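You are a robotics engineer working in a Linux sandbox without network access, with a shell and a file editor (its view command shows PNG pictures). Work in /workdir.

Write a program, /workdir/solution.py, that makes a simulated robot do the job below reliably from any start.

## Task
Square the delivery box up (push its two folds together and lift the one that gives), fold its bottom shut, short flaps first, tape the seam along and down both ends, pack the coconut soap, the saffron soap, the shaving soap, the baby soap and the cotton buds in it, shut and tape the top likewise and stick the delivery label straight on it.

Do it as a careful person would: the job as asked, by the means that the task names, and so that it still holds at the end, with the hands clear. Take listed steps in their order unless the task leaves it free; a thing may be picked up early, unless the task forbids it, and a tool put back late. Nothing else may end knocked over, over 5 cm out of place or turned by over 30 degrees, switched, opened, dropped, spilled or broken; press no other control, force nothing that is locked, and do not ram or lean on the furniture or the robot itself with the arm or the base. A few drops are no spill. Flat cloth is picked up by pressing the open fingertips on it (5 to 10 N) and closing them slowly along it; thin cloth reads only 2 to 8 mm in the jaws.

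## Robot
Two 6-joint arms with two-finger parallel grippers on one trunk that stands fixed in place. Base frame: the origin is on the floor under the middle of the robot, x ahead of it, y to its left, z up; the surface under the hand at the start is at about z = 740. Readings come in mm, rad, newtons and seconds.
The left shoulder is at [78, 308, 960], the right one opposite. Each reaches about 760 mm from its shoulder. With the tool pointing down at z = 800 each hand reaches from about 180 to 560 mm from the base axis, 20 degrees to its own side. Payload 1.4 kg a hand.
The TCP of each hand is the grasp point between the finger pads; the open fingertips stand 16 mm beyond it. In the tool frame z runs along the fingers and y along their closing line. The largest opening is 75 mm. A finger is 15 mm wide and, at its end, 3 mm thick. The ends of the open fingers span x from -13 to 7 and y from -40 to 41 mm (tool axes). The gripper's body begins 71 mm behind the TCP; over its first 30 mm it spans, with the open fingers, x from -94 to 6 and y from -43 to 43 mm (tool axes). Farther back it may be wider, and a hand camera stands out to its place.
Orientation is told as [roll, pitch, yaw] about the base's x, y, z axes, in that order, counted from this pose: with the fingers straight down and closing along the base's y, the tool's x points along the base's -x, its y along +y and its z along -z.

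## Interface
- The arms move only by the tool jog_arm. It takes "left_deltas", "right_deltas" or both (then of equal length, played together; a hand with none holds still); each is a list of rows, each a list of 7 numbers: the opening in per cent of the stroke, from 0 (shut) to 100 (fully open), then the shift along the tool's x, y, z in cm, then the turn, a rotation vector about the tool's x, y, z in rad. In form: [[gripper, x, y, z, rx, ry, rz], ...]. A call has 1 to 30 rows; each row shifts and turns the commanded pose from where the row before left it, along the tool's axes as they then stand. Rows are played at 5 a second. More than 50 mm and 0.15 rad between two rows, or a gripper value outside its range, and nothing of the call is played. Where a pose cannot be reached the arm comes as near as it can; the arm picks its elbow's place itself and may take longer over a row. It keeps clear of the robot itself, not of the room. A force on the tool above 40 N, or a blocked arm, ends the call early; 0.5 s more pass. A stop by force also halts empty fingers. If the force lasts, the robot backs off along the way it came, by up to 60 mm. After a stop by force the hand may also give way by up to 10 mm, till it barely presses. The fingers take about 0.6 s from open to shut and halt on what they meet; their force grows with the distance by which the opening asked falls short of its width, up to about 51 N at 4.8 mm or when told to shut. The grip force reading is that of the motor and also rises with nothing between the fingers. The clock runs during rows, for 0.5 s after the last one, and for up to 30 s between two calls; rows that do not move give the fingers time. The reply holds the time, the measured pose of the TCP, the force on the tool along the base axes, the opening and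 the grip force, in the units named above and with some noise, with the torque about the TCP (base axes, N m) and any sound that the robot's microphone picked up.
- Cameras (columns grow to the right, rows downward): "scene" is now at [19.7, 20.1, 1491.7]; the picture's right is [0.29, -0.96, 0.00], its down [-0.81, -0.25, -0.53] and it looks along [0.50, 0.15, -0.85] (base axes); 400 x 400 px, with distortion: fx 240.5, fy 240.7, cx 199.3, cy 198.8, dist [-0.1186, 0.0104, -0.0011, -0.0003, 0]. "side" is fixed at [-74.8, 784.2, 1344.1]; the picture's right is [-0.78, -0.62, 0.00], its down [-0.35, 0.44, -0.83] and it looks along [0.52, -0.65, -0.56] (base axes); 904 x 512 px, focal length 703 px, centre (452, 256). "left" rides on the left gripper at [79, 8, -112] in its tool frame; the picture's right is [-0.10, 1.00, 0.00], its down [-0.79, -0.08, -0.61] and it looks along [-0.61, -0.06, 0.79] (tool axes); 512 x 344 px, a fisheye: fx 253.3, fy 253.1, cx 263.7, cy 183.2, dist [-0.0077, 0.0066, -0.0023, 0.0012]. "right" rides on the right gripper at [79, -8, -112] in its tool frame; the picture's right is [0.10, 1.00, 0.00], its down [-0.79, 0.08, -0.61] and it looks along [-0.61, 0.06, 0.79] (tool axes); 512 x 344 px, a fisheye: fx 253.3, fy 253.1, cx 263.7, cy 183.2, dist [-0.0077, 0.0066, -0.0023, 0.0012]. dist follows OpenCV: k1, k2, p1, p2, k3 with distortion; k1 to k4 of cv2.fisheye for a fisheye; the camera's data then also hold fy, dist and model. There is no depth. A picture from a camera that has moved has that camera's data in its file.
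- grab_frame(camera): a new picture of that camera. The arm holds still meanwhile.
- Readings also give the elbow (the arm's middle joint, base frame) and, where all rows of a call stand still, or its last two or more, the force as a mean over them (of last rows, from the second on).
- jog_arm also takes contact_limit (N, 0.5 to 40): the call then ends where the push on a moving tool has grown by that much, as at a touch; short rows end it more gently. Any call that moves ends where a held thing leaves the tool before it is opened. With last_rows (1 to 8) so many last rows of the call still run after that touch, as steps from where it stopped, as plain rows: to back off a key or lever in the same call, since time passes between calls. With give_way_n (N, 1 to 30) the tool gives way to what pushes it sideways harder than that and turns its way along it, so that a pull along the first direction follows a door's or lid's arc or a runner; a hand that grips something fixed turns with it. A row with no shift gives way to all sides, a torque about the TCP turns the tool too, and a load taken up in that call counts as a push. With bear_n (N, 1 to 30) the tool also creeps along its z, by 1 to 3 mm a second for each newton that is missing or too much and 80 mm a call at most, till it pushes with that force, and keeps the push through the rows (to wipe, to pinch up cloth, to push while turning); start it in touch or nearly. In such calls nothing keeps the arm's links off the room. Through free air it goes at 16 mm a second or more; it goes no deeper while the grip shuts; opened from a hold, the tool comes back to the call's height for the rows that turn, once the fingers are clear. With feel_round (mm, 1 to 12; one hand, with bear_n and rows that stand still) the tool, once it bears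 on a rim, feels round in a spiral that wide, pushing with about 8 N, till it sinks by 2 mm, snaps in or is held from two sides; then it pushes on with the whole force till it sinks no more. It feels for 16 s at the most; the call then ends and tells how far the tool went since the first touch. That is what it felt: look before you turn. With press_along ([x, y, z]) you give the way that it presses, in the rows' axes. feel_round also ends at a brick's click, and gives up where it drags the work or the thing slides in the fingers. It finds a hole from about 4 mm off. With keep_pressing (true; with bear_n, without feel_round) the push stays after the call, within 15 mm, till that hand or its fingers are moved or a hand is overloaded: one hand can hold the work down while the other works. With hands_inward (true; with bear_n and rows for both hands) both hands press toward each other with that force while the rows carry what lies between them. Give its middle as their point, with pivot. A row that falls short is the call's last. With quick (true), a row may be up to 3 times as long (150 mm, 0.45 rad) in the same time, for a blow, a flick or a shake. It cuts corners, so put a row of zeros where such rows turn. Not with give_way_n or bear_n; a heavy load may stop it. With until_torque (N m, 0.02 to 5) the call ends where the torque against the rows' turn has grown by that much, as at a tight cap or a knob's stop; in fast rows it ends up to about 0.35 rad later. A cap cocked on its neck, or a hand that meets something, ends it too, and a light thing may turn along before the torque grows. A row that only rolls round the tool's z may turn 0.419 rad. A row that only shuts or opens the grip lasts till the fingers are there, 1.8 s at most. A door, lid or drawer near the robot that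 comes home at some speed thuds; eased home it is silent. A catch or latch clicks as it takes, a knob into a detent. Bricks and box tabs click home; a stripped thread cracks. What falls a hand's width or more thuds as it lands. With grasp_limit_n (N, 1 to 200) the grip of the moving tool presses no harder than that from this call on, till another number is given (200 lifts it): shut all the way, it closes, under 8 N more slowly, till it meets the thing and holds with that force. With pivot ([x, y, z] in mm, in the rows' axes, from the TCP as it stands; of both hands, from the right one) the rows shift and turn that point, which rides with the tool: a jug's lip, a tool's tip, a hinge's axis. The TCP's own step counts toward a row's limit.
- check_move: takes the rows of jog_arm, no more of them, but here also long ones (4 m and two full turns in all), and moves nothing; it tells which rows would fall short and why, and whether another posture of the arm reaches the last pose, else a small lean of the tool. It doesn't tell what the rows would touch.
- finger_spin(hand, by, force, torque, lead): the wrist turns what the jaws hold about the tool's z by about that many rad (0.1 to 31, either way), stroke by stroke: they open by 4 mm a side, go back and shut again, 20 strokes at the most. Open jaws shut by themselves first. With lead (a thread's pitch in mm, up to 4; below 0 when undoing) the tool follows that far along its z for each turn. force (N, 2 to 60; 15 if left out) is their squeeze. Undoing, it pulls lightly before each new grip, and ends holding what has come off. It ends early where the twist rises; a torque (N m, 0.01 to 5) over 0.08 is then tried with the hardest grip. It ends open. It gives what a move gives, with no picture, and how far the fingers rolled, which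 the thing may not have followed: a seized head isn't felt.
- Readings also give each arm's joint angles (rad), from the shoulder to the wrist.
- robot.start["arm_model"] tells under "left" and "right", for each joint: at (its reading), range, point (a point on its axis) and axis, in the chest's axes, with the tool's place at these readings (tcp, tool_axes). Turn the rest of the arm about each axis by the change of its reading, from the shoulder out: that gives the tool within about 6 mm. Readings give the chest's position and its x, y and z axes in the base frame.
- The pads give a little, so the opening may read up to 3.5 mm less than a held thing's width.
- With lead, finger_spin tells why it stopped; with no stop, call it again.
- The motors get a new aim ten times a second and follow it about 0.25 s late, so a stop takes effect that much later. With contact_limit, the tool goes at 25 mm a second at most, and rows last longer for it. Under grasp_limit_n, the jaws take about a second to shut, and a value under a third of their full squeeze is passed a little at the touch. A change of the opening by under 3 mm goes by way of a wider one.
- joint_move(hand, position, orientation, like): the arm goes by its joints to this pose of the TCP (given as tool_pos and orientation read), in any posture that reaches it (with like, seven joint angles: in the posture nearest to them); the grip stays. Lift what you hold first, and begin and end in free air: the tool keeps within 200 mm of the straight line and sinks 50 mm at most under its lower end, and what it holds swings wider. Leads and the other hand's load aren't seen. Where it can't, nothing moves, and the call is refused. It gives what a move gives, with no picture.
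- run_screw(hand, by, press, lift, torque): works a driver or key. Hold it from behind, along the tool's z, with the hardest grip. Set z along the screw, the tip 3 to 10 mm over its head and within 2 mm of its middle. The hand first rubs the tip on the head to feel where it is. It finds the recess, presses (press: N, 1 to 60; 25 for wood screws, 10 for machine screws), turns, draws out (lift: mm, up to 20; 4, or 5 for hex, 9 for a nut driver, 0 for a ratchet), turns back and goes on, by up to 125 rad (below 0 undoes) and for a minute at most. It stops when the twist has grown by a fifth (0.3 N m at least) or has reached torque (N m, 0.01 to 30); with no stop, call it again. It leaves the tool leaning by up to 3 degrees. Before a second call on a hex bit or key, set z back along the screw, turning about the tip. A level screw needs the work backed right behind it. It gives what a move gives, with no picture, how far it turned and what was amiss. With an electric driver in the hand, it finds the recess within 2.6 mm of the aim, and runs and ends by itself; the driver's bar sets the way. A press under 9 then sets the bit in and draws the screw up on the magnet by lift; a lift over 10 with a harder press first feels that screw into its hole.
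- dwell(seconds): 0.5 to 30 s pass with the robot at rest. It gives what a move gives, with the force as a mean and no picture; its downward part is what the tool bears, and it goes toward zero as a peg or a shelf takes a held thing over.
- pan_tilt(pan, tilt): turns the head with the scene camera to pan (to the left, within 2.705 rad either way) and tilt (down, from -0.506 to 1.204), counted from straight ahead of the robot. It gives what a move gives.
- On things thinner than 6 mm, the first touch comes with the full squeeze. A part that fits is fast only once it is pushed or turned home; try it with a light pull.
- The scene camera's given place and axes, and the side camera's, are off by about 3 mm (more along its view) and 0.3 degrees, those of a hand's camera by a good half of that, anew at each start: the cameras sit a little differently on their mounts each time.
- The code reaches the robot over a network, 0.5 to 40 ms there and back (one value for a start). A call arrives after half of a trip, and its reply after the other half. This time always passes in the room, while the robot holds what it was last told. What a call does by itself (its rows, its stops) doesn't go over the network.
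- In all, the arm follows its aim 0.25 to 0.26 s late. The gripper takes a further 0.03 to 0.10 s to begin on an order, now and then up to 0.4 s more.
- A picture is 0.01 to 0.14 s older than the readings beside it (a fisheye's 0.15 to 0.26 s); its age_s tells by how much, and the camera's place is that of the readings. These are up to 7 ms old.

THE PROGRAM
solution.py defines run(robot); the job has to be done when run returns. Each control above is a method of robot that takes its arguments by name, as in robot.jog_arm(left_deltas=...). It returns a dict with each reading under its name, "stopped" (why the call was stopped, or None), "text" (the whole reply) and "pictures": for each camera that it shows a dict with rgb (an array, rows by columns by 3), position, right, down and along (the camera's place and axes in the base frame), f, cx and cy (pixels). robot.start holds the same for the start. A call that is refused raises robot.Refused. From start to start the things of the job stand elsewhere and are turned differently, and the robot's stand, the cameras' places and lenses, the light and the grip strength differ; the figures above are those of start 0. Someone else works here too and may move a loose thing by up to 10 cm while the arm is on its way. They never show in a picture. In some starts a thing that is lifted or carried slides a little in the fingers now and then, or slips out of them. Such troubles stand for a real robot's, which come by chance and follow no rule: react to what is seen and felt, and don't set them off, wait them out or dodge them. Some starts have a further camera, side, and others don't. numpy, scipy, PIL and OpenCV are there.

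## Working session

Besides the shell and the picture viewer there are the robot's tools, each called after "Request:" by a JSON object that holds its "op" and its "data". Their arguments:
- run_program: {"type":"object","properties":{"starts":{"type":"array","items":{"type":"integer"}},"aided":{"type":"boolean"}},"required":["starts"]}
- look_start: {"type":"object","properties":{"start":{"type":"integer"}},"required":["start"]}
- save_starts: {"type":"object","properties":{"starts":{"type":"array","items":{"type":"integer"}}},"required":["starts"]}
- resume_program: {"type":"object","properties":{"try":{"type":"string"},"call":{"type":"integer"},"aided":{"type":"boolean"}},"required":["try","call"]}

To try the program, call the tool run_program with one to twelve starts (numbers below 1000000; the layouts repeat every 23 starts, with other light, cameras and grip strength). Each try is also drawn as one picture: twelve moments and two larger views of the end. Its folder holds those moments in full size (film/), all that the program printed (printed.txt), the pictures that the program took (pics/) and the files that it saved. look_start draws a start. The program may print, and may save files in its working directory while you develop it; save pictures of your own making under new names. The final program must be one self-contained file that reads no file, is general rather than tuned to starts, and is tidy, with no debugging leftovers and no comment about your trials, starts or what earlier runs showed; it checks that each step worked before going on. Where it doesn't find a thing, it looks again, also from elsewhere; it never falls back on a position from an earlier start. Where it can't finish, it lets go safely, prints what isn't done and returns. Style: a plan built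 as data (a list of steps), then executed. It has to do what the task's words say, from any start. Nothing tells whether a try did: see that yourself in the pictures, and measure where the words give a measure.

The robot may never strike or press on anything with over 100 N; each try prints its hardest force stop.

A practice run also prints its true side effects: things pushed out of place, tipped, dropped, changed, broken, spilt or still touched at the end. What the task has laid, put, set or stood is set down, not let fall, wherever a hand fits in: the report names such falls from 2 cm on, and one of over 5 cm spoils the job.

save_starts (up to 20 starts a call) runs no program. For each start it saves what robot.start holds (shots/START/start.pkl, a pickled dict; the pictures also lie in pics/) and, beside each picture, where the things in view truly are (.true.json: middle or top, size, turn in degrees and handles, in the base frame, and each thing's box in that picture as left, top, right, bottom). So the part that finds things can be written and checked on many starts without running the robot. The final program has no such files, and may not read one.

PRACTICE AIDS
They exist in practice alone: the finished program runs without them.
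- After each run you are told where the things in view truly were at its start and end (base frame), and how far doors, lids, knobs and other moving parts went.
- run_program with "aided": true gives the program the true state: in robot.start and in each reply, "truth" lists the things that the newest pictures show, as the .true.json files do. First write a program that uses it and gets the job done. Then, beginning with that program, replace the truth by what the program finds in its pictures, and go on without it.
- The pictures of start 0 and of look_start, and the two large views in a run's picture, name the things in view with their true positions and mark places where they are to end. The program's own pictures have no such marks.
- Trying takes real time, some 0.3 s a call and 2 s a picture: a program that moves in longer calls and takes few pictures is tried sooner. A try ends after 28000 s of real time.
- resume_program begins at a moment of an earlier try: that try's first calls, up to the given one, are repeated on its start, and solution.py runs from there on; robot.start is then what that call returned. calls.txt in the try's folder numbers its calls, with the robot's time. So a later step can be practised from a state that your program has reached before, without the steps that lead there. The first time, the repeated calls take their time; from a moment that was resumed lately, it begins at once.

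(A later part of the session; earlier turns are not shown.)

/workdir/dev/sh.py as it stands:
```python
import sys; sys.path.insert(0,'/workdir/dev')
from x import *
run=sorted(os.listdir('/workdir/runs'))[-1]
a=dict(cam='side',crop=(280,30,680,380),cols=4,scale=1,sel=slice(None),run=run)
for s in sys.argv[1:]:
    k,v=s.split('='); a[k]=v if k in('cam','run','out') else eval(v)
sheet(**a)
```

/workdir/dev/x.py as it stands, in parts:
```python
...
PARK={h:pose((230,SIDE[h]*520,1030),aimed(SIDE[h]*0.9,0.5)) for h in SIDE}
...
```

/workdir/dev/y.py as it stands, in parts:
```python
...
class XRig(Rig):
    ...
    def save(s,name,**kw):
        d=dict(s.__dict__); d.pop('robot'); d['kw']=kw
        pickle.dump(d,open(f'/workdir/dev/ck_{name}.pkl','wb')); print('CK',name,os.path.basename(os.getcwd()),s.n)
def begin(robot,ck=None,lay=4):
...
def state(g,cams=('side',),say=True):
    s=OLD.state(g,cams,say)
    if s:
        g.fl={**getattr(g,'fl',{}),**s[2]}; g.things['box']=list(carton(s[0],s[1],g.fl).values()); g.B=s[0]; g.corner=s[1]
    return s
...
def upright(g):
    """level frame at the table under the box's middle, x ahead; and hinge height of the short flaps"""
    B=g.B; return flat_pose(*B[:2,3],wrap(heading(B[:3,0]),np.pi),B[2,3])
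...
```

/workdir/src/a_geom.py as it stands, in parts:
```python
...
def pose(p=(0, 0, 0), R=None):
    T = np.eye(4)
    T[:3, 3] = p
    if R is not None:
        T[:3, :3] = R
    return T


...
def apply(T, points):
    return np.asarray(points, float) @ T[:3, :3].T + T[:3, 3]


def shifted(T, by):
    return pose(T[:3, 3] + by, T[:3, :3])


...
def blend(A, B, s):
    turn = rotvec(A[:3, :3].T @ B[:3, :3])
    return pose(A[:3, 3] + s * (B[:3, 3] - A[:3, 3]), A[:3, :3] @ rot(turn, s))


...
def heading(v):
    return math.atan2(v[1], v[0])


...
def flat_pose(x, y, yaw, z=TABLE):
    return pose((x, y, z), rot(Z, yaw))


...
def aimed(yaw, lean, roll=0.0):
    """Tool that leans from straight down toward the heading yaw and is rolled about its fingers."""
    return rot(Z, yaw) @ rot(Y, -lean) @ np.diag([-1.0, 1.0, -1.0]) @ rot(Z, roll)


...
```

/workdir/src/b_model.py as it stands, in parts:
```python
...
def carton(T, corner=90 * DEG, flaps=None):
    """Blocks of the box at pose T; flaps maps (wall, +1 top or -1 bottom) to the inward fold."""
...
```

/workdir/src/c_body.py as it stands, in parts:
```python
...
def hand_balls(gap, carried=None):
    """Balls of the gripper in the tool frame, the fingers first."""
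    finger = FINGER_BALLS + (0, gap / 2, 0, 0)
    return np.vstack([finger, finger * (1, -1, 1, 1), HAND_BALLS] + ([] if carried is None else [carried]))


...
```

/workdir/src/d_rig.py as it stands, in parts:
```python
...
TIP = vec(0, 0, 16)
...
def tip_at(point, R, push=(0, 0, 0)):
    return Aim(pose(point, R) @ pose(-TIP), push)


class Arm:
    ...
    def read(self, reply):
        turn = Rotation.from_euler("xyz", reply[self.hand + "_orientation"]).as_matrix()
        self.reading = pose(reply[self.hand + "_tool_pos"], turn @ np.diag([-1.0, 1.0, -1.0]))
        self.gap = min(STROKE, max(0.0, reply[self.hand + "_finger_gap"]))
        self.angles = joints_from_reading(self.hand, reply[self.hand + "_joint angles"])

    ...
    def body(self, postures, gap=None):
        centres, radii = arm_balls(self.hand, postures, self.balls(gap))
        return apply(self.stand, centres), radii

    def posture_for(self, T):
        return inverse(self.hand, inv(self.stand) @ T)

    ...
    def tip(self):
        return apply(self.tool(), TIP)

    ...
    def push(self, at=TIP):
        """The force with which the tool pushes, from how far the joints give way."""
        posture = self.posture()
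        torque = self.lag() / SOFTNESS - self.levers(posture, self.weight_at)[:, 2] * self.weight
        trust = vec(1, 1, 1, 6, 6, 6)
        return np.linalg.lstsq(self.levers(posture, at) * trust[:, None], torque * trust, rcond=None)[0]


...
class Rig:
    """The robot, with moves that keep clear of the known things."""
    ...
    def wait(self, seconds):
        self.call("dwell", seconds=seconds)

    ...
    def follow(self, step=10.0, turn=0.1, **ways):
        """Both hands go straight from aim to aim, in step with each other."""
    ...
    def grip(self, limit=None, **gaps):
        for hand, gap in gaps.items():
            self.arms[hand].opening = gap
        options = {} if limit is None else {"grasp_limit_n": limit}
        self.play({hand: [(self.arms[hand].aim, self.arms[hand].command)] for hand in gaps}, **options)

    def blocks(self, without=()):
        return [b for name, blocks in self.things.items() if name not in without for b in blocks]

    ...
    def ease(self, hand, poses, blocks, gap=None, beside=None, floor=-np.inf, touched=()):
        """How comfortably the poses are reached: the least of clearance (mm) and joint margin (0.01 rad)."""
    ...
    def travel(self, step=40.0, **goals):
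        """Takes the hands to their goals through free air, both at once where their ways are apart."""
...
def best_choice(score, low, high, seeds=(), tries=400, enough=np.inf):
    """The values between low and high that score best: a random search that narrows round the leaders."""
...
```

Request:
{"op": "resume_program", "data": {"try": "017_start4", "call": 56, "aided": true}}

```text
start 4: the program ran to its end; ended at 168 s after 63 calls; force stops 0; side effects: none; picture: runs/026_start4/film.png
truly, at the start (base frame, mm): delivery box middle [410.0, 200.0, 742.0], turned -90.0 degrees; coconut soap middle [316.0, 441.0, 766.0], turned 145.0 degrees; delivery box inside top [365.0, 200.0, 813.0], turned -90.0 degrees; saffron soap middle [543.0, 493.0, 766.0], turned 148.0 degrees; shaving soap middle [514.0, 339.0, 760.0], turned 90.0 degrees; baby soap middle [582.0, 207.0, 764.0], turned 98.0 degrees; cotton buds middle [578.0, 395.0, 762.0], turned -89.0 degrees; delivery label middle [313.0, -135.0, 815.0], turned -90.0 degrees; delivery box back bottom flap middle [324.0, 60.0, 751.0], turned to 0.0 degrees (shut 90.0, open 0.0); label feeder middle [351.0, -135.0, 777.0], turned -90.0 degrees; delivery box back wall middle [410.0, 60.0, 751.0], turned to 178.0 degrees (shut 90.0, open 0.0); delivery box front bottom flap middle [324.0, 200.0, 742.0], turned to 0.0 degrees (shut 90.0, open 0.0); delivery box left bottom flap middle [328.0, 230.0, 748.0], turned to 0.0 degrees (shut 90.0, open 0.0); delivery box back top flap middle [496.0, 60.0, 751.0], turned to 0.0 degrees (shut 90.0, open 0.0); delivery box left wall middle [410.0, 230.0, 748.0], turned to 2.0 degrees (shut 90.0, open 0.0); display hook middle [352.0, 542.0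, 751.0], turned -87.0 degrees
truly, at the end (base frame, mm): delivery box middle [424.0, 194.0, 861.0], turned -178.0 degrees; coconut soap middle [316.0, 441.0, 766.0], turned 145.0 degrees; delivery box inside top [427.0, 122.0, 906.0], turned -178.0 degrees; saffron soap middle [543.0, 493.0, 766.0], turned 148.0 degrees; shaving soap middle [514.0, 339.0, 760.0], turned 90.0 degrees; baby soap middle [582.0, 207.0, 764.0], turned 98.0 degrees; cotton buds middle [578.0, 395.0, 762.0], turned -89.0 degrees; delivery label middle [313.0, -135.0, 815.0], turned -90.0 degrees; delivery box back bottom flap middle [422.0, 85.0, 920.0], turned to 76.9 degrees (shut 90.0, open 0.0); delivery box front bottom flap middle [426.0, 160.0, 922.0], turned to 74.3 degrees (shut 90.0, open 0.0); delivery box back wall middle [423.0, 50.0, 861.0], turned to 92.8 degrees (shut 90.0, open 0.0); delivery box right bottom flap middle [321.0, 118.0, 944.0], turned to -1.4 degrees (shut 90.0, open 0.0); delivery box left bottom flap middle [526.0, 126.0, 944.0], turned to -1.3 degrees (shut 90.0, open 0.0); delivery box right wall middle [322.0, 118.0, 861.0], turned to 87.2 degrees (shut 90.0, open 0.0); delivery box left wall middle [525.0, 126.0, 861.0], turned to 87.2 degrees (shut 90.0, open 0.0); delivery box back top flap middle [423.0, 51.0, 775.0], turned to 0.8 degrees (shut 90.0, open 0.0)
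truly, parts that move: delivery box back bottom flap turns from 90 (shut) to 0 (open) degrees: 0 at the start, 0 to 131.1 on the way, 76.9 at the end; delivery box back wall turns from 90 (shut) to 0 (open) degrees: 178 at the start, 92.7 to 178 on the way, 92.8 at the end; delivery box front bottom flap turns from 90 (shut) to 0 (open) degrees: 0 at the start, 0 to 128.8 on the way, 74.3 at the end; delivery box left bottom flap turns from 90 (shut) to 0 (open) degrees: 0 at the start, -5.9 to 0 on the way, -1.3 at the end; delivery box back top flap turns from 90 (shut) to 0 (open) degrees: 0 at the start, 0 to 0.9 on the way, 0.8 at the end; delivery box left wall turns from 90 (shut) to 0 (open) degrees: 2 at the start, 2 to 87.3 on the way, 87.2 at the end; delivery box right bottom flap turns from 90 (shut) to 0 (open) degrees: 0 at the start, -5.2 to 0 on the way, -1.4 at the end; delivery box right wall turns from 90 (shut) to 0 (open) degrees: 86.1 at the start, 83.6 to 87.3 on the way, 87.2 at the end
.  0.  1.] c 83.6 bb=57 fb=56 lb=-4 rb=-4 ft=-0
75 box [423. 122. 861.] x [-1.   -0.06  0.  ] z [-0.  0.  1.] c 84.3 bb=27 fb=26 lb=-2 rb=-2 bt=0
     60 [-2.  8.  1.] [ 1.9 -6.2 -8. ] f=10.0 [-5. -7.  2.] [ 1.1  5.4 -7.3] f=9.1
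     75 [-2.  8.  1.] [  1.5  -5.8 -12.4] f=13.5 [-4. -7.  4.] [  1.3   5.4 -11.4] f=12.5
     90 [-11.  12. -26.] [-1.4  0.9 -6.8] f=6.8 [ -6. -14. -22.] [-1.  -0.4 -9.6] f=9.6
80 box [418. 122. 861.] x [-1.   -0.04  0.  ] z [0. 0. 1.] c 87.2 bb=123 fb=124 lb=-1 rb=-1 ft=0
83 box [422. 122. 861.] x [-1.   -0.04 -0.  ] z [-0.  0.  1.] c 87.1 bb=64 fb=63 lb=-1 rb=-1 bt=1
     90 [-4. 11. -8.] [ 0.6 -2.4 -6. ] f=6.0 [ -3. -12.  -9.] [ 0.4  2.  -6.2] f=6.2
     105 [-3. 10. -6.] [ 0.7 -1.2 -6.3] f=5.8 [ -4. -10.  -7.] [ 0.4  0.5 -6.3] f=5.9
87 box [422. 122. 861.] x [-1.   -0.04  0.  ] z [0. 0. 1.] c 87.3 bb=118 fb=114 lb=-1 rb=-1 bt=1
90 box [423. 122. 861.] x [-1.   -0.04 -0.  ] z [-0.  0.  1.] c 87.2 bb=66 fb=63 lb=-1 rb=-1 bt=1
     105 [-1. 11. -5.] [ 0.2 -0.9 -6.3] f=5.9 [ -3. -11.  -5.] [ 0.6  1.  -6.7] f=6.2
     115 [-0. 11. -3.] [ 0.4 -0.6 -6.5] f=5.6 [ -2. -11.  -5.] [ 0.5  0.1 -6.6] f=5.9
94 box [422. 122. 861.] x [-1.   -0.04  0.  ] z [0. 0. 1.] c 87.3 bb=126 fb=122 lb=-1 rb=-1 bt=1
97 box [423. 122. 861.] x [-1.   -0.04 -0.  ] z [ 0. -0.  1.] c 87.0 bb=73 fb=71 lb=-1 rb=-1 ft=0
     105 [-0.  7. -5.] [-0.  -0.1 -5.4] f=5.2 [ -1. -11.  -8.] [-0.1  0.2 -5.8] f=5.6
     115 [ 0.  8. -2.] [ 0.6 -0.3 -5.7] f=5.0 [ -1. -11.  -5.] [ 0.2 -0.  -5.9] f=5.4
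101 box [423. 122. 861.] x [-1.   -0.04 -0.  ] z [-0.  0.  1.] c 87.2 bb=126 fb=119 lb=-1 rb=-1 bt=1
104 box [423. 122. 861.] x [-1.   -0.04 -0.  ] z [-0. -0.  1.] c 87.2 bb=126 fb=120 lb=-1 rb=-1 bt=1
[array([ 0.66, -0.32, -5.6 ]), array([ 0.16, -0.09, -5.76])]
107 box [424. 122. 861.] x [-1.   -0.04 -0.  ] z [ 0. -0.  1.] c 87.2 bb=75 fb=73 lb=-1 rb=-1 ft=0
110 box [424. 122. 861.] x [-1.   -0.04 -0.  ] z [ 0. -0.  1.] c 87.2 bb=75 fb=72 lb=-1 rb=-1 ft=0
     115 [-0. 10. -5.] [ 0.2  0.2 -5.8] f=5.4 [ -3. -13.  -6.] [ 0.3  0.1 -6.4] f=5.8
     125 [ 0.  9. -1.] [ 0.9 -0.2 -6.2] f=5.0 [-3. -8. -1.] [ 0.8 -0.5 -6.4] f=5.6
     135 [1. 4. 7.] [ 1.6  0.1 -7.2] f=5.2 [-3. -2.  7.] [ 1.3 -1.  -6.9] f=5.6
     145 [ 1. -4. 14.] [ 2.   1.7 -8.3] f=6.1 [-3.  6. 15.] [ 1.8 -2.3 -6.9] f=5.9
116 box [424. 122. 861.] x [-1.   -0.04 -0.  ] z [-0.  0.  1.] c 87.3 bb=128 fb=127 lb=-1 rb=-1 bt=1
119 box [424. 122. 861.] x [-1.   -0.04  0.  ] z [ 0. -0.  1.] c 87.2 bb=77 fb=74 lb=-1 rb=-1 ft=0
```

```bash
cd /workdir; head -22 runs/026_start4/printed.txt
```

```text
     0 [-2.  3. -1.] [ 0.4 -0.3 -0.6] f=0.3 [-2. -2.  2.] [ 0.2  0.5 -1. ] f=0.5
63 box [423. 122. 861.] x [-1.   -0.02  0.  ] z [ 0. -0.  1.] c 86.1 bb=0 fb=0 lb=-0 rb=0 ft=-1
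     15 [-4. -1.  0.] [ 1.  -5.4 -2.4] f=5.8 [-4.  0.  2.] [ 0.5  5.9 -2.4] f=6.3
     25 [-4.  3.  1.] [ 1.8 -6.5 -4.6] f=7.9 [-4. -3.  4.] [ 0.8  6.8 -4.5] f=8.0
     35 [-3.  1.  2.] [ 1.3 -7.3 -6. ] f=9.5 [-5.  2.  2.] [ 0.5  6.5 -5.2] f=8.3
68 box [422. 121. 861.] x [-1.   -0.07 -0.  ] z [-0.  0.  1.] c 83.6 bb=35 fb=30 lb=-1 rb=-1 bt=1
     45 [-3.  2.  2.] [ 1.3 -5.6 -6. ] f=8.3 [-5. -2.  5.] [ 1.   5.8 -6.3] f=8.5
     60 [-2.  1.  3.] [ 1.  -5.4 -8.9] f=10.4 [-5. -0.  4.] [ 0.7  5.4 -8.9] f=10.4
72 box [422. 121. 861.] x [-1.   -0.07 -0.  ] z [-0.  0.  1.] c 83.6 bb=57 fb=56 lb=-4 rb=-4 ft=-0
75 box [423. 122. 861.] x [-1.   -0.06  0.  ] z [-0.  0.  1.] c 84.3 bb=27 fb=26 lb=-2 rb=-2 bt=0
     60 [-2.  8.  1.] [ 1.9 -6.2 -8. ] f=10.0 [-5. -7.  2.] [ 1.1  5.4 -7.3] f=9.1
     75 [-2.  8.  1.] [  1.5  -5.8 -12.4] f=13.5 [-4. -7.  4.] [  1.3   5.4 -11.4] f=12.5
     90 [-11.  12. -26.] [-1.4  0.9 -6.8] f=6.8 [ -6. -14. -22.] [-1.  -0.4 -9.6] f=9.6
80 box [418. 122. 861.] x [-1.   -0.04  0.  ] z [0. 0. 1.] c 87.2 bb=123 fb=124 lb=-1 rb=-1 ft=0
83 box [422. 122. 861.] x [-1.   -0.04 -0.  ] z [-0.  0.  1.] c 87.1 bb=64 fb=63 lb=-1 rb=-1 bt=1
     90 [-4. 11. -8.] [ 0.6 -2.4 -6. ] f=6.0 [ -3. -12.  -9.] [ 0.4  2.  -6.2] f=6.2
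     105 [-3. 10. -6.] [ 0.7 -1.2 -6.3] f=5.8 [ -4. -10.  -7.] [ 0.4  0.5 -6.3] f=5.9
87 box [422. 122. 861.] x [-1.   -0.04  0.  ] z [0. 0. 1.] c 87.3 bb=118 fb=114 lb=-1 rb=-1 bt=1
90 box [423. 122. 861.] x [-1.   -0.04 -0.  ] z [-0.  0.  1.] c 87.2 bb=66 fb=63 lb=-1 rb=-1 bt=1
     105 [-1. 11. -5.] [ 0.2 -0.9 -6.3] f=5.9 [ -3. -11.  -5.] [ 0.6  1.  -6.7] f=6.2
     115 [-0. 11. -3.] [ 0.4 -0.6 -6.5] f=5.6 [ -2. -11.  -5.] [ 0.5  0.1 -6.6] f=5.9
94 box [422. 122. 861.] x [-1.   -0.04  0.  ] z [0. 0. 1.] c 87.3 bb=126 fb=122 lb=-1 rb=-1 bt=1
```

```bash
cd /workdir
cat > dev/feas1.py <<'E'
import sys; sys.path.insert(0,'/workdir/dev')
from y import *
g=Rig(Fake)
FB=hand_balls(0)[:2*len(FINGER_BALLS)]
def faim(H,R,th,r):
    """H: hinge frame, x inward, z up"""
    t=th*DEG; n=H[:3,:3]@vec(np.cos(t),0,-np.sin(t)); a=H[:3,:3]@vec(np.sin(t),0,np.cos(t))
    c=(FB[:,:3]-TIP)@R.T; on=(c@a+r<FLAP+3); d=(c@n+FB[:,3])[on].max()
    return pose(H[:3,3]+a*r-n*(d+1.8),R)@pose(-TIP),d
def test(xc,yc,psi,zc,top=128,kind='short',tries=1200):
    F=flat_pose(xc,yc,psi*DEG,zc); C=carton(F); fixed=g.blocks()
    half,hz,base=(101.8,47,0) if kind=='short' else (71.8,50.6,np.pi/2)
    Hs=sorted([F@pose(R=rot(Z,base+k*np.pi))@pose((-half,0,hz)) for k in (0,1)],key=lambda H:-H[1,3]+1e-3*H[0,3])
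    side=[C['front',1],C['back',1]] if kind=='short' else []
    def score(v,floor):
        s=99;B=[]
        for (h,sg),H,p in zip(SIDE.items(),Hs,(v[:5],v[5:])):
            W=[]
            for th,u in ((-20,0),(45,.5),(90,.85),(top,1)):
                R=H[:3,:3]@rot(Y,-(p[0]+u*(p[2]-p[0]))*DEG)@rot(X,sg*(p[1]+u*(p[3]-p[1]))*DEG)@aimed(0,0,sg*p[4]*DEG)
                T,d=faim(H,R,th,52); W.append(T); s=min(s,2*(22-d))
            s=min(s,g.ease(h,W,fixed,0,floor=floor))
            if s<=floor: return s
            if side: s=min(s,8+g.ease(h,W,side,0))
            if s<=floor: return s
            B.append(g.arms[h].body(np.array([g.arms[h].posture_for(w)[0] for w in W]),0))
        return min(s,min((cdist(p,q)-B[0][1][:,None]-B[1][1]).min() for p,q in zip(B[0][0],B[1][0]))-12)
    return best_choice(score,(-10,-20,-10,-20,-170)*2,(70,60,40,50,170)*2,tries=tries,enough=22)
if __name__=='__main__':
    import time
    zc=int(sys.argv[1])
    for xc,yc in ((380,60),(480,60)):
        for psi in (-60,-45,-30,0,30,45,60,90):
            t=time.time(); s,v=test(xc,yc,psi,zc); print(zc,xc,yc,psi,round(s),v.round(0),round(time.time()-t,1),flush=True)
E
python3 dev/feas1.py 861 > /tmp/a & python3 dev/feas1.py 794 >/tmp/b; wait; cat /tmp/a /tmp/b
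```

```text
861 380 60 -60 22 [  43.   10.   23.   20. -120.   27.   21.   34.   24.  -95.] 3.1
861 380 60 -45 20 [ 43.  -7.  39.  22. -81.  34.  54.  -2.  23. -81.] 3.5
861 380 60 -30 19 [ 16.  -9.  37.  23. -78.   7.  32.   1.  23. -89.] 3.1
861 380 60 0 -2 [  5. -15.  12.  -7. 153.  -0.  32.  16.  32.  97.] 4.3
861 380 60 30 19 [  5.  31.   3.  23. -93.  56.  -7.  35.  -3.   8.] 2.8
861 380 60 45 23 [ 56.  56.  36.  21. -96.  36.  -3.  32.  23. -90.] 2.4
861 380 60 60 19 [  40.   30.   25.   -2.    4.   59.   28.    7.   22. -102.] 3.2
861 380 60 90 23 [ 56.  -3.  36.  25. -90.  65.   5.  40.  22. -82.] 1.6
861 480 60 -60 22 [ 69.  -8.  31.  22. -87.  54.  40.  40.  22. -82.] 2.6
861 480 60 -45 13 [ 46. -20.  15.  -2.  11.  27.  46.  30.  31. -86.] 4.3
861 480 60 -30 16 [ 66.   4.  40.  -5.  20.  31.  60.  -5.  30. -90.] 4.5
861 480 60 0 -23 [ 37.  39.  -0. -19. 104. -10.  60.  -8.  28.  86.] 3.8
861 480 60 30 19 [ 14.  56.  -0.  23. -85.  63.  25.  40.   3.  -1.] 2.7
861 480 60 45 17 [ 43.  47.  31.  28. -87.  46.  44.  23. -12.  39.] 2.4
861 480 60 60 17 [ 41.  28.  21.   6.  -9.  55.   1.  40.   8. -27.] 2.4
861 480 60 90 22 [  33.   10.   35.   22. -100.   70.    6.   31.   25.  -91.] 1.3
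794 380 60 -60 19 [ 41.   2.  40.   3.  -5.  67.  54.  -1.  23. -84.] 4.2
794 380 60 -45 20 [ 31. -14.  36. -20.  89.  29.  39.  -1.  23. -81.] 4.0
794 380 60 -30 17 [ 32.   9.  27.  19. -93.  42.  60.   2.  25. -87.] 2.6
794 380 60 0 -1 [  2.  -8.  20.   1.  84.  20.  55.   4.   9. 138.] 3.8
794 380 60 30 19 [ 49.  50.  -0.  23. -91.  42.   8.  32. -20.  67.] 3.1
794 380 60 45 21 [ 33.  42.  40.  22. -81.  22.  -1.  40. -20.  85.] 3.2
794 380 60 60 21 [  70.   36.   39.   20.  -88.   28.    4.   25.   20. -117.] 3.5
794 380 60 90 24 [ 56.  -3.  36.  25. -90.  65.   5.  40.  22. -82.] 1.5
794 480 60 -60 20 [ 55.  -1.  40.  21. -85.  35.  26.  -2.  23. -82.] 4.0
794 480 60 -45 17 [ 66.   2.  23.  -8.  25.  60.  60.   8.  24. -97.] 4.0
794 480 60 -30 19 [ 19. -14.  32. -20.  99.  41.  57.  -8.  23. -78.] 4.0
794 480 60 0 -18 [ 41.  39.  13. -17.  91. -10.  59.  -4.   9.  93.] 4.3
794 480 60 30 18 [  9.  51.   1.  22. -84.  53.  16.  35. -19.  62.] 3.4
794 480 60 45 18 [ 30.  47.  25.  21. -87.  70.  40.   7. -17.  55.] 3.1
794 480 60 60 22 [ 29.  33.  36.  23. -98.  69. -19.  37.  -3.  11.] 0.9
794 480 60 90 23 [ 70.  42.  36.  24. -89.  28.  18.  34.  23. -86.] 1.6
```

```bash
cd /workdir; cat >> dev/y.py <<'E'
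FB=hand_balls(0)[:2*len(FINGER_BALLS)]
def faim(H,R,th,r,f=0):
    t=th*DEG; n=H[:3,:3]@vec(np.cos(t),0,-np.sin(t)); a=H[:3,:3]@vec(np.sin(t),0,np.cos(t))
    c=(FB[:,:3]-TIP)@R.T; on=(c@a+r<FLAP+3); d=(c@n+FB[:,3])[on].max()
    return tip_at(H[:3,3]+a*r-n*(d+1.8),R,n*f),d,n
def hinges(F,kind):
    half,hz,base=(101.8,47,0) if kind=='short' else (71.8,50.6,np.pi/2)
    return dict(zip(SIDE,sorted([F@pose(R=rot(Z,base+k*np.pi))@pose((-half,0,hz)) for k in (0,1)],key=lambda H:-H[1,3])))
def fR(H,h,p,th,top):
    u=np.interp(th,(-20,45,90,top+1),(0,.5,.85,1)); sg=SIDE[h]
    return H[:3,:3]@rot(Y,-(p[0]+u*(p[2]-p[0]))*DEG)@rot(X,sg*(p[1]+u*(p[3]-p[1]))*DEG)@aimed(0,0,sg*p[4]*DEG)
def plan_pair(g,F,kind,top,tries=1200):
    C=carton(F); fixed=g.blocks(['box']); Hs=hinges(F,kind); side=[C['front',1],C['back',1]] if kind=='short' else []
    def score(v,floor):
        s=99;B=[]
        for h,p in zip(SIDE,(v[:5],v[5:])):
            W=[]
            for th in (-20,45,90,top):
                T,d,n=faim(Hs[h],fR(Hs[h],h,p,th,top),th,52); W.append(T.pose); s=min(s,2*(19-d))
            s=min(s,g.ease(h,W,fixed,0,floor=floor))
            if s<=floor: return s
            if side: s=min(s,8+g.ease(h,W,side,0))
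            if s<=floor: return s
            B.append(g.arms[h].body(np.array([g.arms[h].posture_for(w)[0] for w in W]),0))
        return min(s,min((cdist(p,q)-B[0][1][:,None]-B[1][1]).min() for p,q in zip(B[0][0],B[1][0]))-12)
    s,v=best_choice(score,(0,-20,-10,-20,-170)*2,(50,60,40,50,170)*2,tries=tries,enough=22); print(kind,round(s),v.round(0))
    P=dict(zip(SIDE,(v[:5],v[5:])))
    return lambda h,th,f=0,r=52:faim(Hs[h],fR(Hs[h],h,P[h],th,top),th,r,f)
def servo(g,W,thetas,f0=0,fmax=99,say=True):
    f={h:f0 for h in SIDE}
    for th in thetas:
        A={h:W(h,th,f[h]) for h in SIDE}
        g.follow(6,**{h:A[h][0] for h in SIDE})
        for h in SIDE: f[h]=min(fmax,max(0,g.arms[h].push()@A[h][2]))
        if say: print('    ',th,*[f"{(g.arms[h].tip()-apply(A[h][0].pose,TIP)).round()} {g.arms[h].push().round(1)} f={f[h]:.1f}" for h in SIDE])
def yawto(g,psi,xy=None):
    F=upright(g); p0=heading(F[:3,0]); xy=F[:2,3] if xy is None else vec(*xy)
    def W(h,u,out,f):
        s=SIDE[h]; B=flat_pose(*(F[:2,3]*(1-u)+xy*u),p0*(1-u)+psi*DEG*u,F[2,3])
        return tip_at(apply(B,(0,s*(77+out),0)),rot(X,-s*55*DEG)@rot(Y,-25*DEG)@aimed(0,0),-s*B[:3,1]*f)
    g.travel(**{h:W(h,0,20,0) for h in SIDE})
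    g.follow(6,**{h:[W(h,0,0,0)]+[W(h,u,0,3) for u in np.linspace(0,1,8)]+[W(h,1,0,0),W(h,1,20,0)] for h in SIDE})
E
cat > solution.py <<'E'
import sys; sys.path.insert(0,'/workdir/dev')
from y import *
def run(robot):
    g=begin(robot,'up')
    cams=('side','scene'); state(g,cams)
    g.grip(left=0,right=0); yawto(g,-40); state(g,cams); g.save('yaw')
    W=plan_pair(g,upright(g),'short',140)
    g.travel(**{h:W(h,-22)[0] for h in SIDE})
    def back(*th): g.follow(8,**{h:[W(h,t)[0] for t in th] for h in SIDE}); state(g,cams)
    servo(g,W,[0]); servo(g,W,(15,30,45,60,75,90),4,7); state(g,cams)
    servo(g,W,(105,120,135),4,7); state(g,cams);servo(g,W,(145,155),4,7); state(g,cams); g.wait(10); back(120,90,60,30)
    g.travel(**PARK); state(g,cams); g.save('short')
    W=plan_pair(g,upright(g),'long',90)
    g.travel(**{h:W(h,-22)[0] for h in SIDE})
    servo(g,W,[0]); servo(g,W,(10,20,),4,12); state(g,cams);  servo(g,W,(30,45),8,12); state(g,cams); servo(g,W,(60,75,90),8,12); state(g,cams); g.save('held')
    g.wait(20); state(g,cams); back(60,30)
E
```

```text
(no output)
```

Request:
{"op": "resume_program", "data": {"try": "017_start4", "call": 56, "aided": true}}

```text
start 4: the program ran to its end; ended at 188 s after 54 calls; force stops 0; side effects: order carton is still touched; order carton back is still touched; order carton back bottom is still touched; picture: runs/027_start4/film.png
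truly, at the start (base frame, mm): delivery box middle [410.0, 200.0, 742.0], turned -90.0 degrees; coconut soap middle [316.0, 441.0, 766.0], turned 145.0 degrees; delivery box inside top [365.0, 200.0, 813.0], turned -90.0 degrees; saffron soap middle [543.0, 493.0, 766.0], turned 148.0 degrees; shaving soap middle [514.0, 339.0, 760.0], turned 90.0 degrees; baby soap middle [582.0, 207.0, 764.0], turned 98.0 degrees; cotton buds middle [578.0, 395.0, 762.0], turned -89.0 degrees; delivery label middle [313.0, -135.0, 815.0], turned -90.0 degrees; delivery box back bottom flap middle [324.0, 60.0, 751.0], turned to 0.0 degrees (shut 90.0, open 0.0); label feeder middle [351.0, -135.0, 777.0], turned -90.0 degrees; delivery box back wall middle [410.0, 60.0, 751.0], turned to 178.0 degrees (shut 90.0, open 0.0); delivery box front bottom flap middle [324.0, 200.0, 742.0], turned to 0.0 degrees (shut 90.0, open 0.0); delivery box left bottom flap middle [328.0, 230.0, 748.0], turned to 0.0 degrees (shut 90.0, open 0.0); delivery box back top flap middle [496.0, 60.0, 751.0], turned to 0.0 degrees (shut 90.0, open 0.0); delivery box left wall middle [410.0, 230.0, 748.0], turned to 2.0 degrees (shut 90.0, open 0.0); display hook middle [352.0, 542.0, 751.0], turned -87.0 degrees
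truly, at the end (base frame, mm): delivery box middle [458.0, 199.0, 907.0], turned 152.0 degrees; coconut soap middle [316.0, 441.0, 766.0], turned 145.0 degrees; delivery box inside top [421.0, 130.0, 938.0], turned 152.0 degrees; saffron soap middle [543.0, 493.0, 766.0], turned 148.0 degrees; shaving soap middle [514.0, 339.0, 760.0], turned 90.0 degrees; baby soap middle [582.0, 207.0, 764.0], turned 98.0 degrees; cotton buds middle [578.0, 395.0, 762.0], turned -89.0 degrees; delivery label middle [313.0, -135.0, 815.0], turned -90.0 degrees; delivery box back bottom flap middle [379.0, 61.0, 964.0], turned to -3.9 degrees (shut 90.0, open 0.0); delivery box front bottom flap middle [451.0, 183.0, 992.0], turned to 1.4 degrees (shut 90.0, open 0.0); delivery box back wall middle [387.0, 77.0, 880.0], turned to 92.0 degrees (shut 90.0, open 0.0); delivery box right bottom flap middle [349.0, 162.0, 965.0], turned to 44.7 degrees (shut 90.0, open 0.0); delivery box left bottom flap middle [498.0, 80.0, 973.0], turned to 13.9 degrees (shut 90.0, open 0.0); delivery box right wall middle [333.0, 187.0, 895.0], turned to 88.0 degrees (shut 90.0, open 0.0); delivery box front top flap middle [465.0, 213.0, 822.0], turned to 1.3 degrees (shut 90.0, open 0.0); delivery box left wall middle [512.0, 90.0, 892.0], turned to 88.0 degrees (shut 90.0, open 0.0)
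truly, parts that move: delivery box back bottom flap turns from 90 (shut) to 0 (open) degrees: 0 at the start, -30.9 to 0.5 on the way, -3.9 at the end; delivery box back wall turns from 90 (shut) to 0 (open) degrees: 178 at the start, 92 to 178 on the way, 92 at the end; delivery box front bottom flap turns from 90 (shut) to 0 (open) degrees: 0 at the start, -3.6 to 2.1 on the way, 1.4 at the end; delivery box left bottom flap turns from 90 (shut) to 0 (open) degrees: 0 at the start, 0 to 27.3 on the way, 13.9 at the end; delivery box back top flap turns from 90 (shut) to 0 (open) degrees: 0 at the start, -1.5 to 2.2 on the way, -1.5 at the end; delivery box left wall turns from 90 (shut) to 0 (open) degrees: 2 at the start, 2 to 88 on the way, 88 at the end; delivery box front top flap turns from 90 (shut) to 0 (open) degrees: -0.6 at the start, -0.6 to 2.7 on the way, 1.3 at the end; delivery box right wall turns from 90 (shut) to 0 (open) degrees: 86.1 at the start, 67.1 to 88 on the way, 88 at the end
7 -8.8] f=7.0 [ 19. -14.   4.] [-5.4  3.  -4.4] f=7.0
     60 [-5. -1. 10.] [  7.8  -3.  -12.6] f=7.0 [ 26. -19.  10.] [-5.4  4.4 -7.8] f=7.0
     75 [-3.  1. 17.] [  7.6  -3.4 -16.4] f=7.0 [ 35. -28.   5.] [-5.1  4.2 -7.3] f=7.0
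     90 [-1.  1. 23.] [  6.8  -3.9 -19.5] f=7.0 [ 41. -30.  11.] [-3.7  3.7 -8.3] f=7.0
73 box [439. 115. 861.] x [-0.92  0.38 -0.  ] z [0. 0. 1.] c 73.3 bb=-24 fb=-3 lb=20 rb=59 lt=0 rt=1
     105 [ 2.  0. 34.] [  8.5  -5.2 -21.6] f=7.0 [ 43. -30.  20.] [-2.7  3.5 -6.7] f=5.5
     120 [ 8. -2. 45.] [  8.3  -5.6 -28. ] f=7.0 [ 43. -27.  30.] [ 0.1  3.2 -9.4] f=7.0
     135 [16. -1. 52.] [  8.1  -6.1 -30.1] f=7.0 [ 39. -24.  41.] [  3.7   3.2 -11.9] f=7.0
78 box [444. 118. 861.] x [-0.92  0.38  0.  ] z [0. 0. 1.] c 76.0 bb=-31 fb=-4 lb=24 rb=68 lt=0 rt=1
     145 [22. -0. 56.] [  9.5  -7.  -27.8] f=6.5 [ 35. -18.  47.] [  3.    4.  -10.6] f=7.0
     155 [24.  7. 48.] [  4.   -5.2 -24.5] f=5.2 [ 41. -20.  53.] [  5.5   3.3 -11.7] f=7.0
82 box [453. 120. 860.] x [-0.92  0.38  0.  ] z [0.01 0.01 1.  ] c 82.7 bb=-24 fb=-2 lb=27 rb=76 lt=0 rt=1
86 box [417. 130. 861.] x [-0.91  0.41  0.  ] z [0. 0. 1.] c 81.4 bb=-14 fb=-1 lb=15 rb=46 lt=0 rt=1
CK short 027_start4 89
long 22 [  30.   21.   32.   26.  -85.   47.   15.   29.   15. -108.]
     0 [ 1.  3. -2.] [ 0.1 -0.3  0.3] f=0.2 [-5. -4. -1.] [ 1.2  1.7 -1.7] f=2.0
     10 [ 2.  8. -2.] [-1.6 -4.6 -1.1] f=5.0 [-4. -7. -6.] [ 2.5  5.1 -1.7] f=5.9
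     20 [ 7. 16.  1.] [-1.7 -7.8 -3.9] f=8.7 [-10. -14. -18.] [ 3.3  6.9 -2. ] f=7.9
95 box [421. 130. 861.] x [-0.9   0.44  0.  ] z [ 0. -0.  1.] c 86.6 bb=0 fb=2 lb=15 rb=45 bt=0
     30 [11. 24.  0.] [ -2.8 -11.2  -6.9] f=12.0 [-14. -22. -17.] [ 5.5 11.2 -6.7] f=12.0
     45 [ 17.  30. -11.] [ -4.8 -12.2  -7.3] f=12.0 [-24. -34. -40.] [ 5.1 10.8 -8. ] f=12.0
99 box [420. 127. 861.] x [-0.9   0.44  0.  ] z [ 0. -0.  1.] c 86.3 bb=-6 fb=2 lb=15 rb=45 bt=2
     60 [ 24.  41. -14.] [-3.7 -9.8 -5.2] f=9.8 [-26. -39. -28.] [  5.5  10.4 -10.6] f=12.0
     75 [ 29.  48. -14.] [-3.  -9.9 -8.2] f=10.6 [-26. -43. -14.] [  6.5  12.2 -20.3] f=12.0
     90 [33. 50. -4.] [ -1.   -9.2 -13.1] f=12.0 [-27. -45.   1.] [  6.8  11.8 -25.1] f=12.0
104 box [421. 131. 861.] x [-0.9   0.44 -0.  ] z [-0. -0.  1.] c 86.4 bb=-4 fb=2 lb=15 rb=45 ft=3
CK held 027_start4 104
107 box [421. 131. 861.] x [-0.9   0.44  0.  ] z [ 0. -0.  1.] c 86.3 bb=-4 fb=2 lb=14 rb=45 ft=3
110 box [422. 138. 894.] x [-0.88  0.48  0.01] z [-0.08 -0.17  0.98] c 88.0 bb=-4 fb=1 lb=14 rb=45 ft=1
```

```bash
cd /workdir; head -8 runs/027_start4/printed.txt;  python3 dev/sh.py run=027 cam=side cols=4 scale=0.8 'sel=slice(2,10)'
```

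```text
63 box [434. 114. 861.] x [-0.92  0.4  -0.  ] z [-0. -0.  1.] c 67.1 bb=0 fb=0 rb=0 bt=1 ft=-0
CK yaw 027_start4 63
short 11 [ 45.  -7.  24. -16.  68.  21.  57.  -2.  31. -85.]
     0 [-1.  4. -1.] [ 0.4 -0.1 -0.5] f=0.4 [-3. -1. -6.] [-0.2 -1.   0.6] f=0.0
     15 [ 1.  2. -0.] [ 3.  -1.3 -0.8] f=3.4 [-0. -5. -5.] [-3.6  1.6 -0.9] f=4.1
     30 [-4.  2.  3.] [ 5.6 -2.  -5. ] f=7.0 [10. -9. -1.] [-4.1  2.4 -2.2] f=5.2
     45 [-4. -0.  5.] [ 7.4 -2.7 -8.8] f=7.0 [ 19. -14.   4.] [-5.4  3.  -4.4] f=7.0
     60 [-5. -1. 10.] [  7.8  -3.  -12.6] f=7.0 [ 26. -19.  10.] [-5.4  4.4 -7.8] f=7.0
```

View /workdir/view/a.jpg

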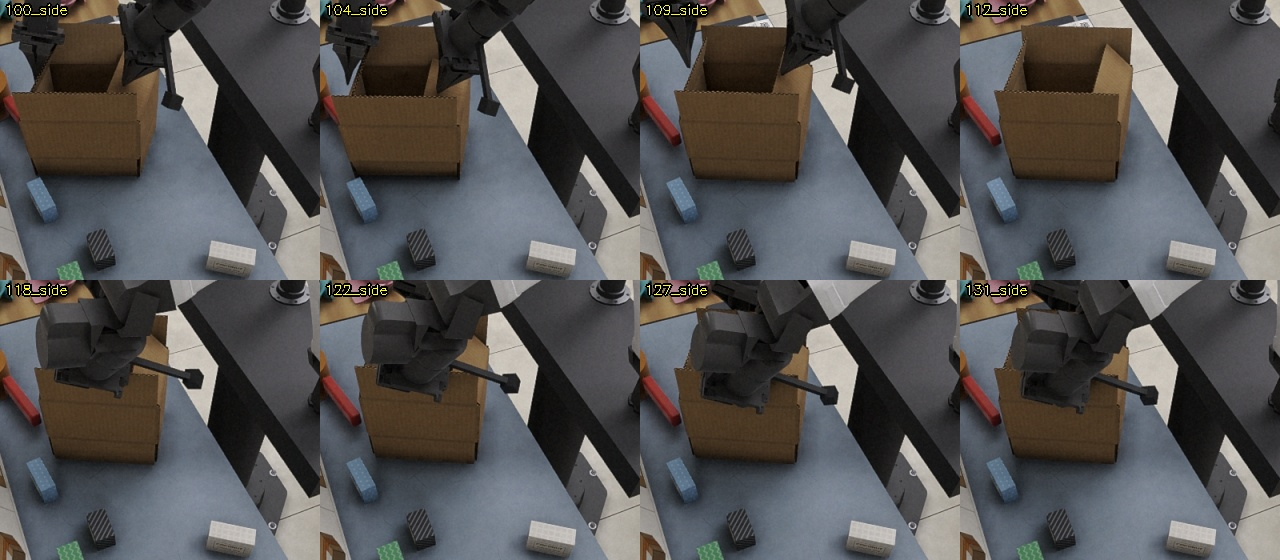

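```bash
cd /workdir; cat >> dev/y.py <<'E'
def carry(g,B0,B1,half,f=7,wall=73.6,span=(60,25),tries=600,cams=()):
    """B: frame at the box's middle, y across the gripped walls"""
    fixed=g.blocks(['box']); corners=np.array([(a,b,c) for a in(-1,1) for b in (-1,1) for c in (-1,1)])*half
    def at(u,lift):
        B=blend(B0,B1,u); return shifted(B,Z*(TABLE+lift-apply(B,corners)[:,2].min()))
    def W(v,h,B,out=0,f=0):
        s=SIDE[h]; p=v[2:5] if s>0 else v[5:]
        R=rot(Y,-p[0]*DEG)@rot(X,-s*p[1]*DEG)@aimed(0,0,np.sign(p[2])*90*DEG)
        return tip_at(apply(B,vec(v[0],s*(wall+out+7*np.cos(p[1]*DEG)),v[1])),B[:3,:3]@R,-s*B[:3,1]*f)
    Bs=[at(u,0) for u in (0,1,.5)]
    def score(v,floor):
        s=99;Q=[]
        for h in SIDE:
            w=[W(v,h,B) for B in Bs]; s=min(s,g.ease(h,w,fixed,75,floor=floor))
            if s<=floor: return s
            for B,a in zip(Bs,w): s=min(s,g.ease(h,[a],fixed[:1],75,touched=[(B,vec(*half))]))
        return s
    s,v=best_choice(score,(-span[0],-span[1])+(-20,35,-1)*2,span+(110,70,1)*2,tries=tries,enough=25); print('carry',round(s),v.round(0))
    for a in g.arms.values(): a.opening=75
    g.travel(**{h:W(v,h,at(0,5),20) for h in SIDE})
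    g.follow(6,**{h:[W(v,h,at(0,0)),W(v,h,at(0,0),0,f)] for h in SIDE})
    g.follow(12,**{h:[W(v,h,at(u,10),0,f) for u in np.linspace(0,1,13)] for h in SIDE})
    g.follow(6,**{h:[W(v,h,at(1,0),0,f),W(v,h,at(1,0)),W(v,h,at(1,5),20)] for h in SIDE})
E
cat > solution.py <<'E'
import sys; sys.path.insert(0,'/workdir/dev')
from y import *
def run(robot):
    g=begin(robot,'up')
    cams=('side','scene'); state(g,cams); F=upright(g)
    carry(g,F,flat_pose(410,70,-40*DEG,861),(103.6,73.6,121.5),f=5); state(g,cams); g.save('yaw')
    if abs(g.corner/DEG-90)>7: return
    g.grip(left=0,right=0)
    W=plan_pair(g,upright(g),'short',140)
    g.travel(**{h:W(h,-22)[0] for h in SIDE})
    def back(*th): g.follow(8,**{h:[W(h,t)[0] for t in th] for h in SIDE}); state(g,cams)
    servo(g,W,[0],say=False); servo(g,W,(15,30,45,60,75,90),4,7); state(g,cams)
    servo(g,W,(105,120,135),4,7); state(g,cams);servo(g,W,(145,155),4,7); state(g,cams); g.wait(10); back(120,90,60,30)
    g.travel(**PARK); state(g,cams); g.save('short')
    if min(g.fl['left',1],g.fl['right',1])<60*DEG: return
    W=plan_pair(g,upright(g),'long',90)
    g.travel(**{h:W(h,-22)[0] for h in SIDE})
    servo(g,W,[0],say=False); servo(g,W,(10,20,),4,12); state(g,cams);  servo(g,W,(30,45),8,12); state(g,cams); servo(g,W,(60,75,90),8,12); state(g,cams); g.save('held')
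    g.wait(20); state(g,cams); back(60,30)
E
```

```text
(no output)
```

Request:
{"op": "resume_program", "data": {"try": "017_start4", "call": 56, "aided": true}}

```text
start 4: the program ran to its end; ended at 108 s after 8 calls; force stops 0; side effects: none; picture: runs/028_start4/film.png
truly, at the start (base frame, mm): delivery box middle [410.0, 200.0, 742.0], turned -90.0 degrees; coconut soap middle [316.0, 441.0, 766.0], turned 145.0 degrees; delivery box inside top [365.0, 200.0, 813.0], turned -90.0 degrees; saffron soap middle [543.0, 493.0, 766.0], turned 148.0 degrees; shaving soap middle [514.0, 339.0, 760.0], turned 90.0 degrees; baby soap middle [582.0, 207.0, 764.0], turned 98.0 degrees; cotton buds middle [578.0, 395.0, 762.0], turned -89.0 degrees; delivery label middle [313.0, -135.0, 815.0], turned -90.0 degrees; delivery box back bottom flap middle [324.0, 60.0, 751.0], turned to 0.0 degrees (shut 90.0, open 0.0); label feeder middle [351.0, -135.0, 777.0], turned -90.0 degrees; delivery box back wall middle [410.0, 60.0, 751.0], turned to 178.0 degrees (shut 90.0, open 0.0); delivery box front bottom flap middle [324.0, 200.0, 742.0], turned to 0.0 degrees (shut 90.0, open 0.0); delivery box left bottom flap middle [328.0, 230.0, 748.0], turned to 0.0 degrees (shut 90.0, open 0.0); delivery box back top flap middle [496.0, 60.0, 751.0], turned to 0.0 degrees (shut 90.0, open 0.0); delivery box left wall middle [410.0, 230.0, 748.0], turned to 2.0 degrees (shut 90.0, open 0.0); display hook middle [352.0, 542.0, 751.0], turned -87.0 degrees
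truly, at the end (base frame, mm): delivery box middle [473.0, 109.0, 861.0], turned 141.0 degrees; coconut soap middle [316.0, 441.0, 766.0], turned 145.0 degrees; delivery box inside top [427.0, 53.0, 906.0], turned 141.0 degrees; saffron soap middle [543.0, 493.0, 766.0], turned 148.0 degrees; shaving soap middle [514.0, 339.0, 760.0], turned 90.0 degrees; baby soap middle [582.0, 207.0, 764.0], turned 98.0 degrees; cotton buds middle [578.0, 395.0, 762.0], turned -89.0 degrees; delivery label middle [313.0, -135.0, 815.0], turned -90.0 degrees; delivery box back wall middle [359.0, 21.0, 861.0], turned to 103.4 degrees (shut 90.0, open 0.0); delivery box front bottom flap middle [473.0, 109.0, 948.0], turned to 0.1 degrees (shut 90.0, open 0.0); delivery box back bottom flap middle [359.0, 21.0, 948.0], turned to 0.0 degrees (shut 90.0, open 0.0); delivery box front top flap middle [473.0, 109.0, 775.0], turned to -0.1 degrees (shut 90.0, open 0.0); delivery box back top flap middle [359.0, 21.0, 775.0], turned to 0.4 degrees (shut 90.0, open 0.0); delivery box left wall middle [494.0, 0.0, 861.0], turned to 76.6 degrees (shut 90.0, open 0.0); label feeder middle [351.0, -135.0, 777.0], turned -90.0 degrees; delivery box left bottom flap middle [494.0, 0.0, 944.0], turned to -0.0 degrees (shut 90.0, open 0.0)
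truly, parts that move: delivery box back bottom flap turns from 90 (shut) to 0 (open) degrees: 0 at the start, 0 to 0 on the way, 0 at the end; delivery box back wall turns from 90 (shut) to 0 (open) degrees: 178 at the start, 93.9 to 178 on the way, 103.4 at the end; delivery box front bottom flap turns from 90 (shut) to 0 (open) degrees: 0 at the start, 0 to 0.1 on the way, 0.1 at the end; delivery box left bottom flap turns from 90 (shut) to 0 (open) degrees: 0 at the start, 0 to 0 on the way, -0 at the end; delivery box back top flap turns from 90 (shut) to 0 (open) degrees: 0 at the start, 0 to 0.8 on the way, 0.4 at the end; delivery box left wall turns from 90 (shut) to 0 (open) degrees: 2 at the start, 2 to 86.1 on the way, 76.6 at the end; delivery box front top flap turns from 90 (shut) to 0 (open) degrees: -0.6 at the start, -0.6 to -0.1 on the way, -0.1 at the end; delivery box left top flap turns from 90 (shut) to 0 (open) degrees: 0 at the start, 0 to 1.4 on the way, 1.4 at the end
carry 25 [ 39.   4.  42.  44.  -1. -18.  55.  -1.]
64 box [416.  65. 861.] x [-0.77  0.63 -0.  ] z [-0.  0.  1.] c 76.6 bb=0 fb=0 lb=-0 bt=0 ft=-0 lt=1
CK yaw 028_start4 64
```

```bash
cd /workdir; head -8 runs/028_start4/printed.txt
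```

```text
carry 25 [ 39.   4.  42.  44.  -1. -18.  55.  -1.]
64 box [416.  65. 861.] x [-0.77  0.63 -0.  ] z [-0.  0.  1.] c 76.6 bb=0 fb=0 lb=-0 bt=0 ft=-0 lt=1
CK yaw 028_start4 64
```

```bash
cd /workdir; python3 - <<'E'
s=open('solution.py').read()
s=s.replace("begin(robot,'up')","begin(robot,'yaw')").replace("""    carry(g,F,flat_pose(410,70,-40*DEG,861),(103.6,73.6,121.5),f=5); state(g,cams); g.save('yaw')
    if abs(g.corner/DEG-90)>7: return
""","")
open('solution.py','w').write(s)
E
```

```text
(no output)
```

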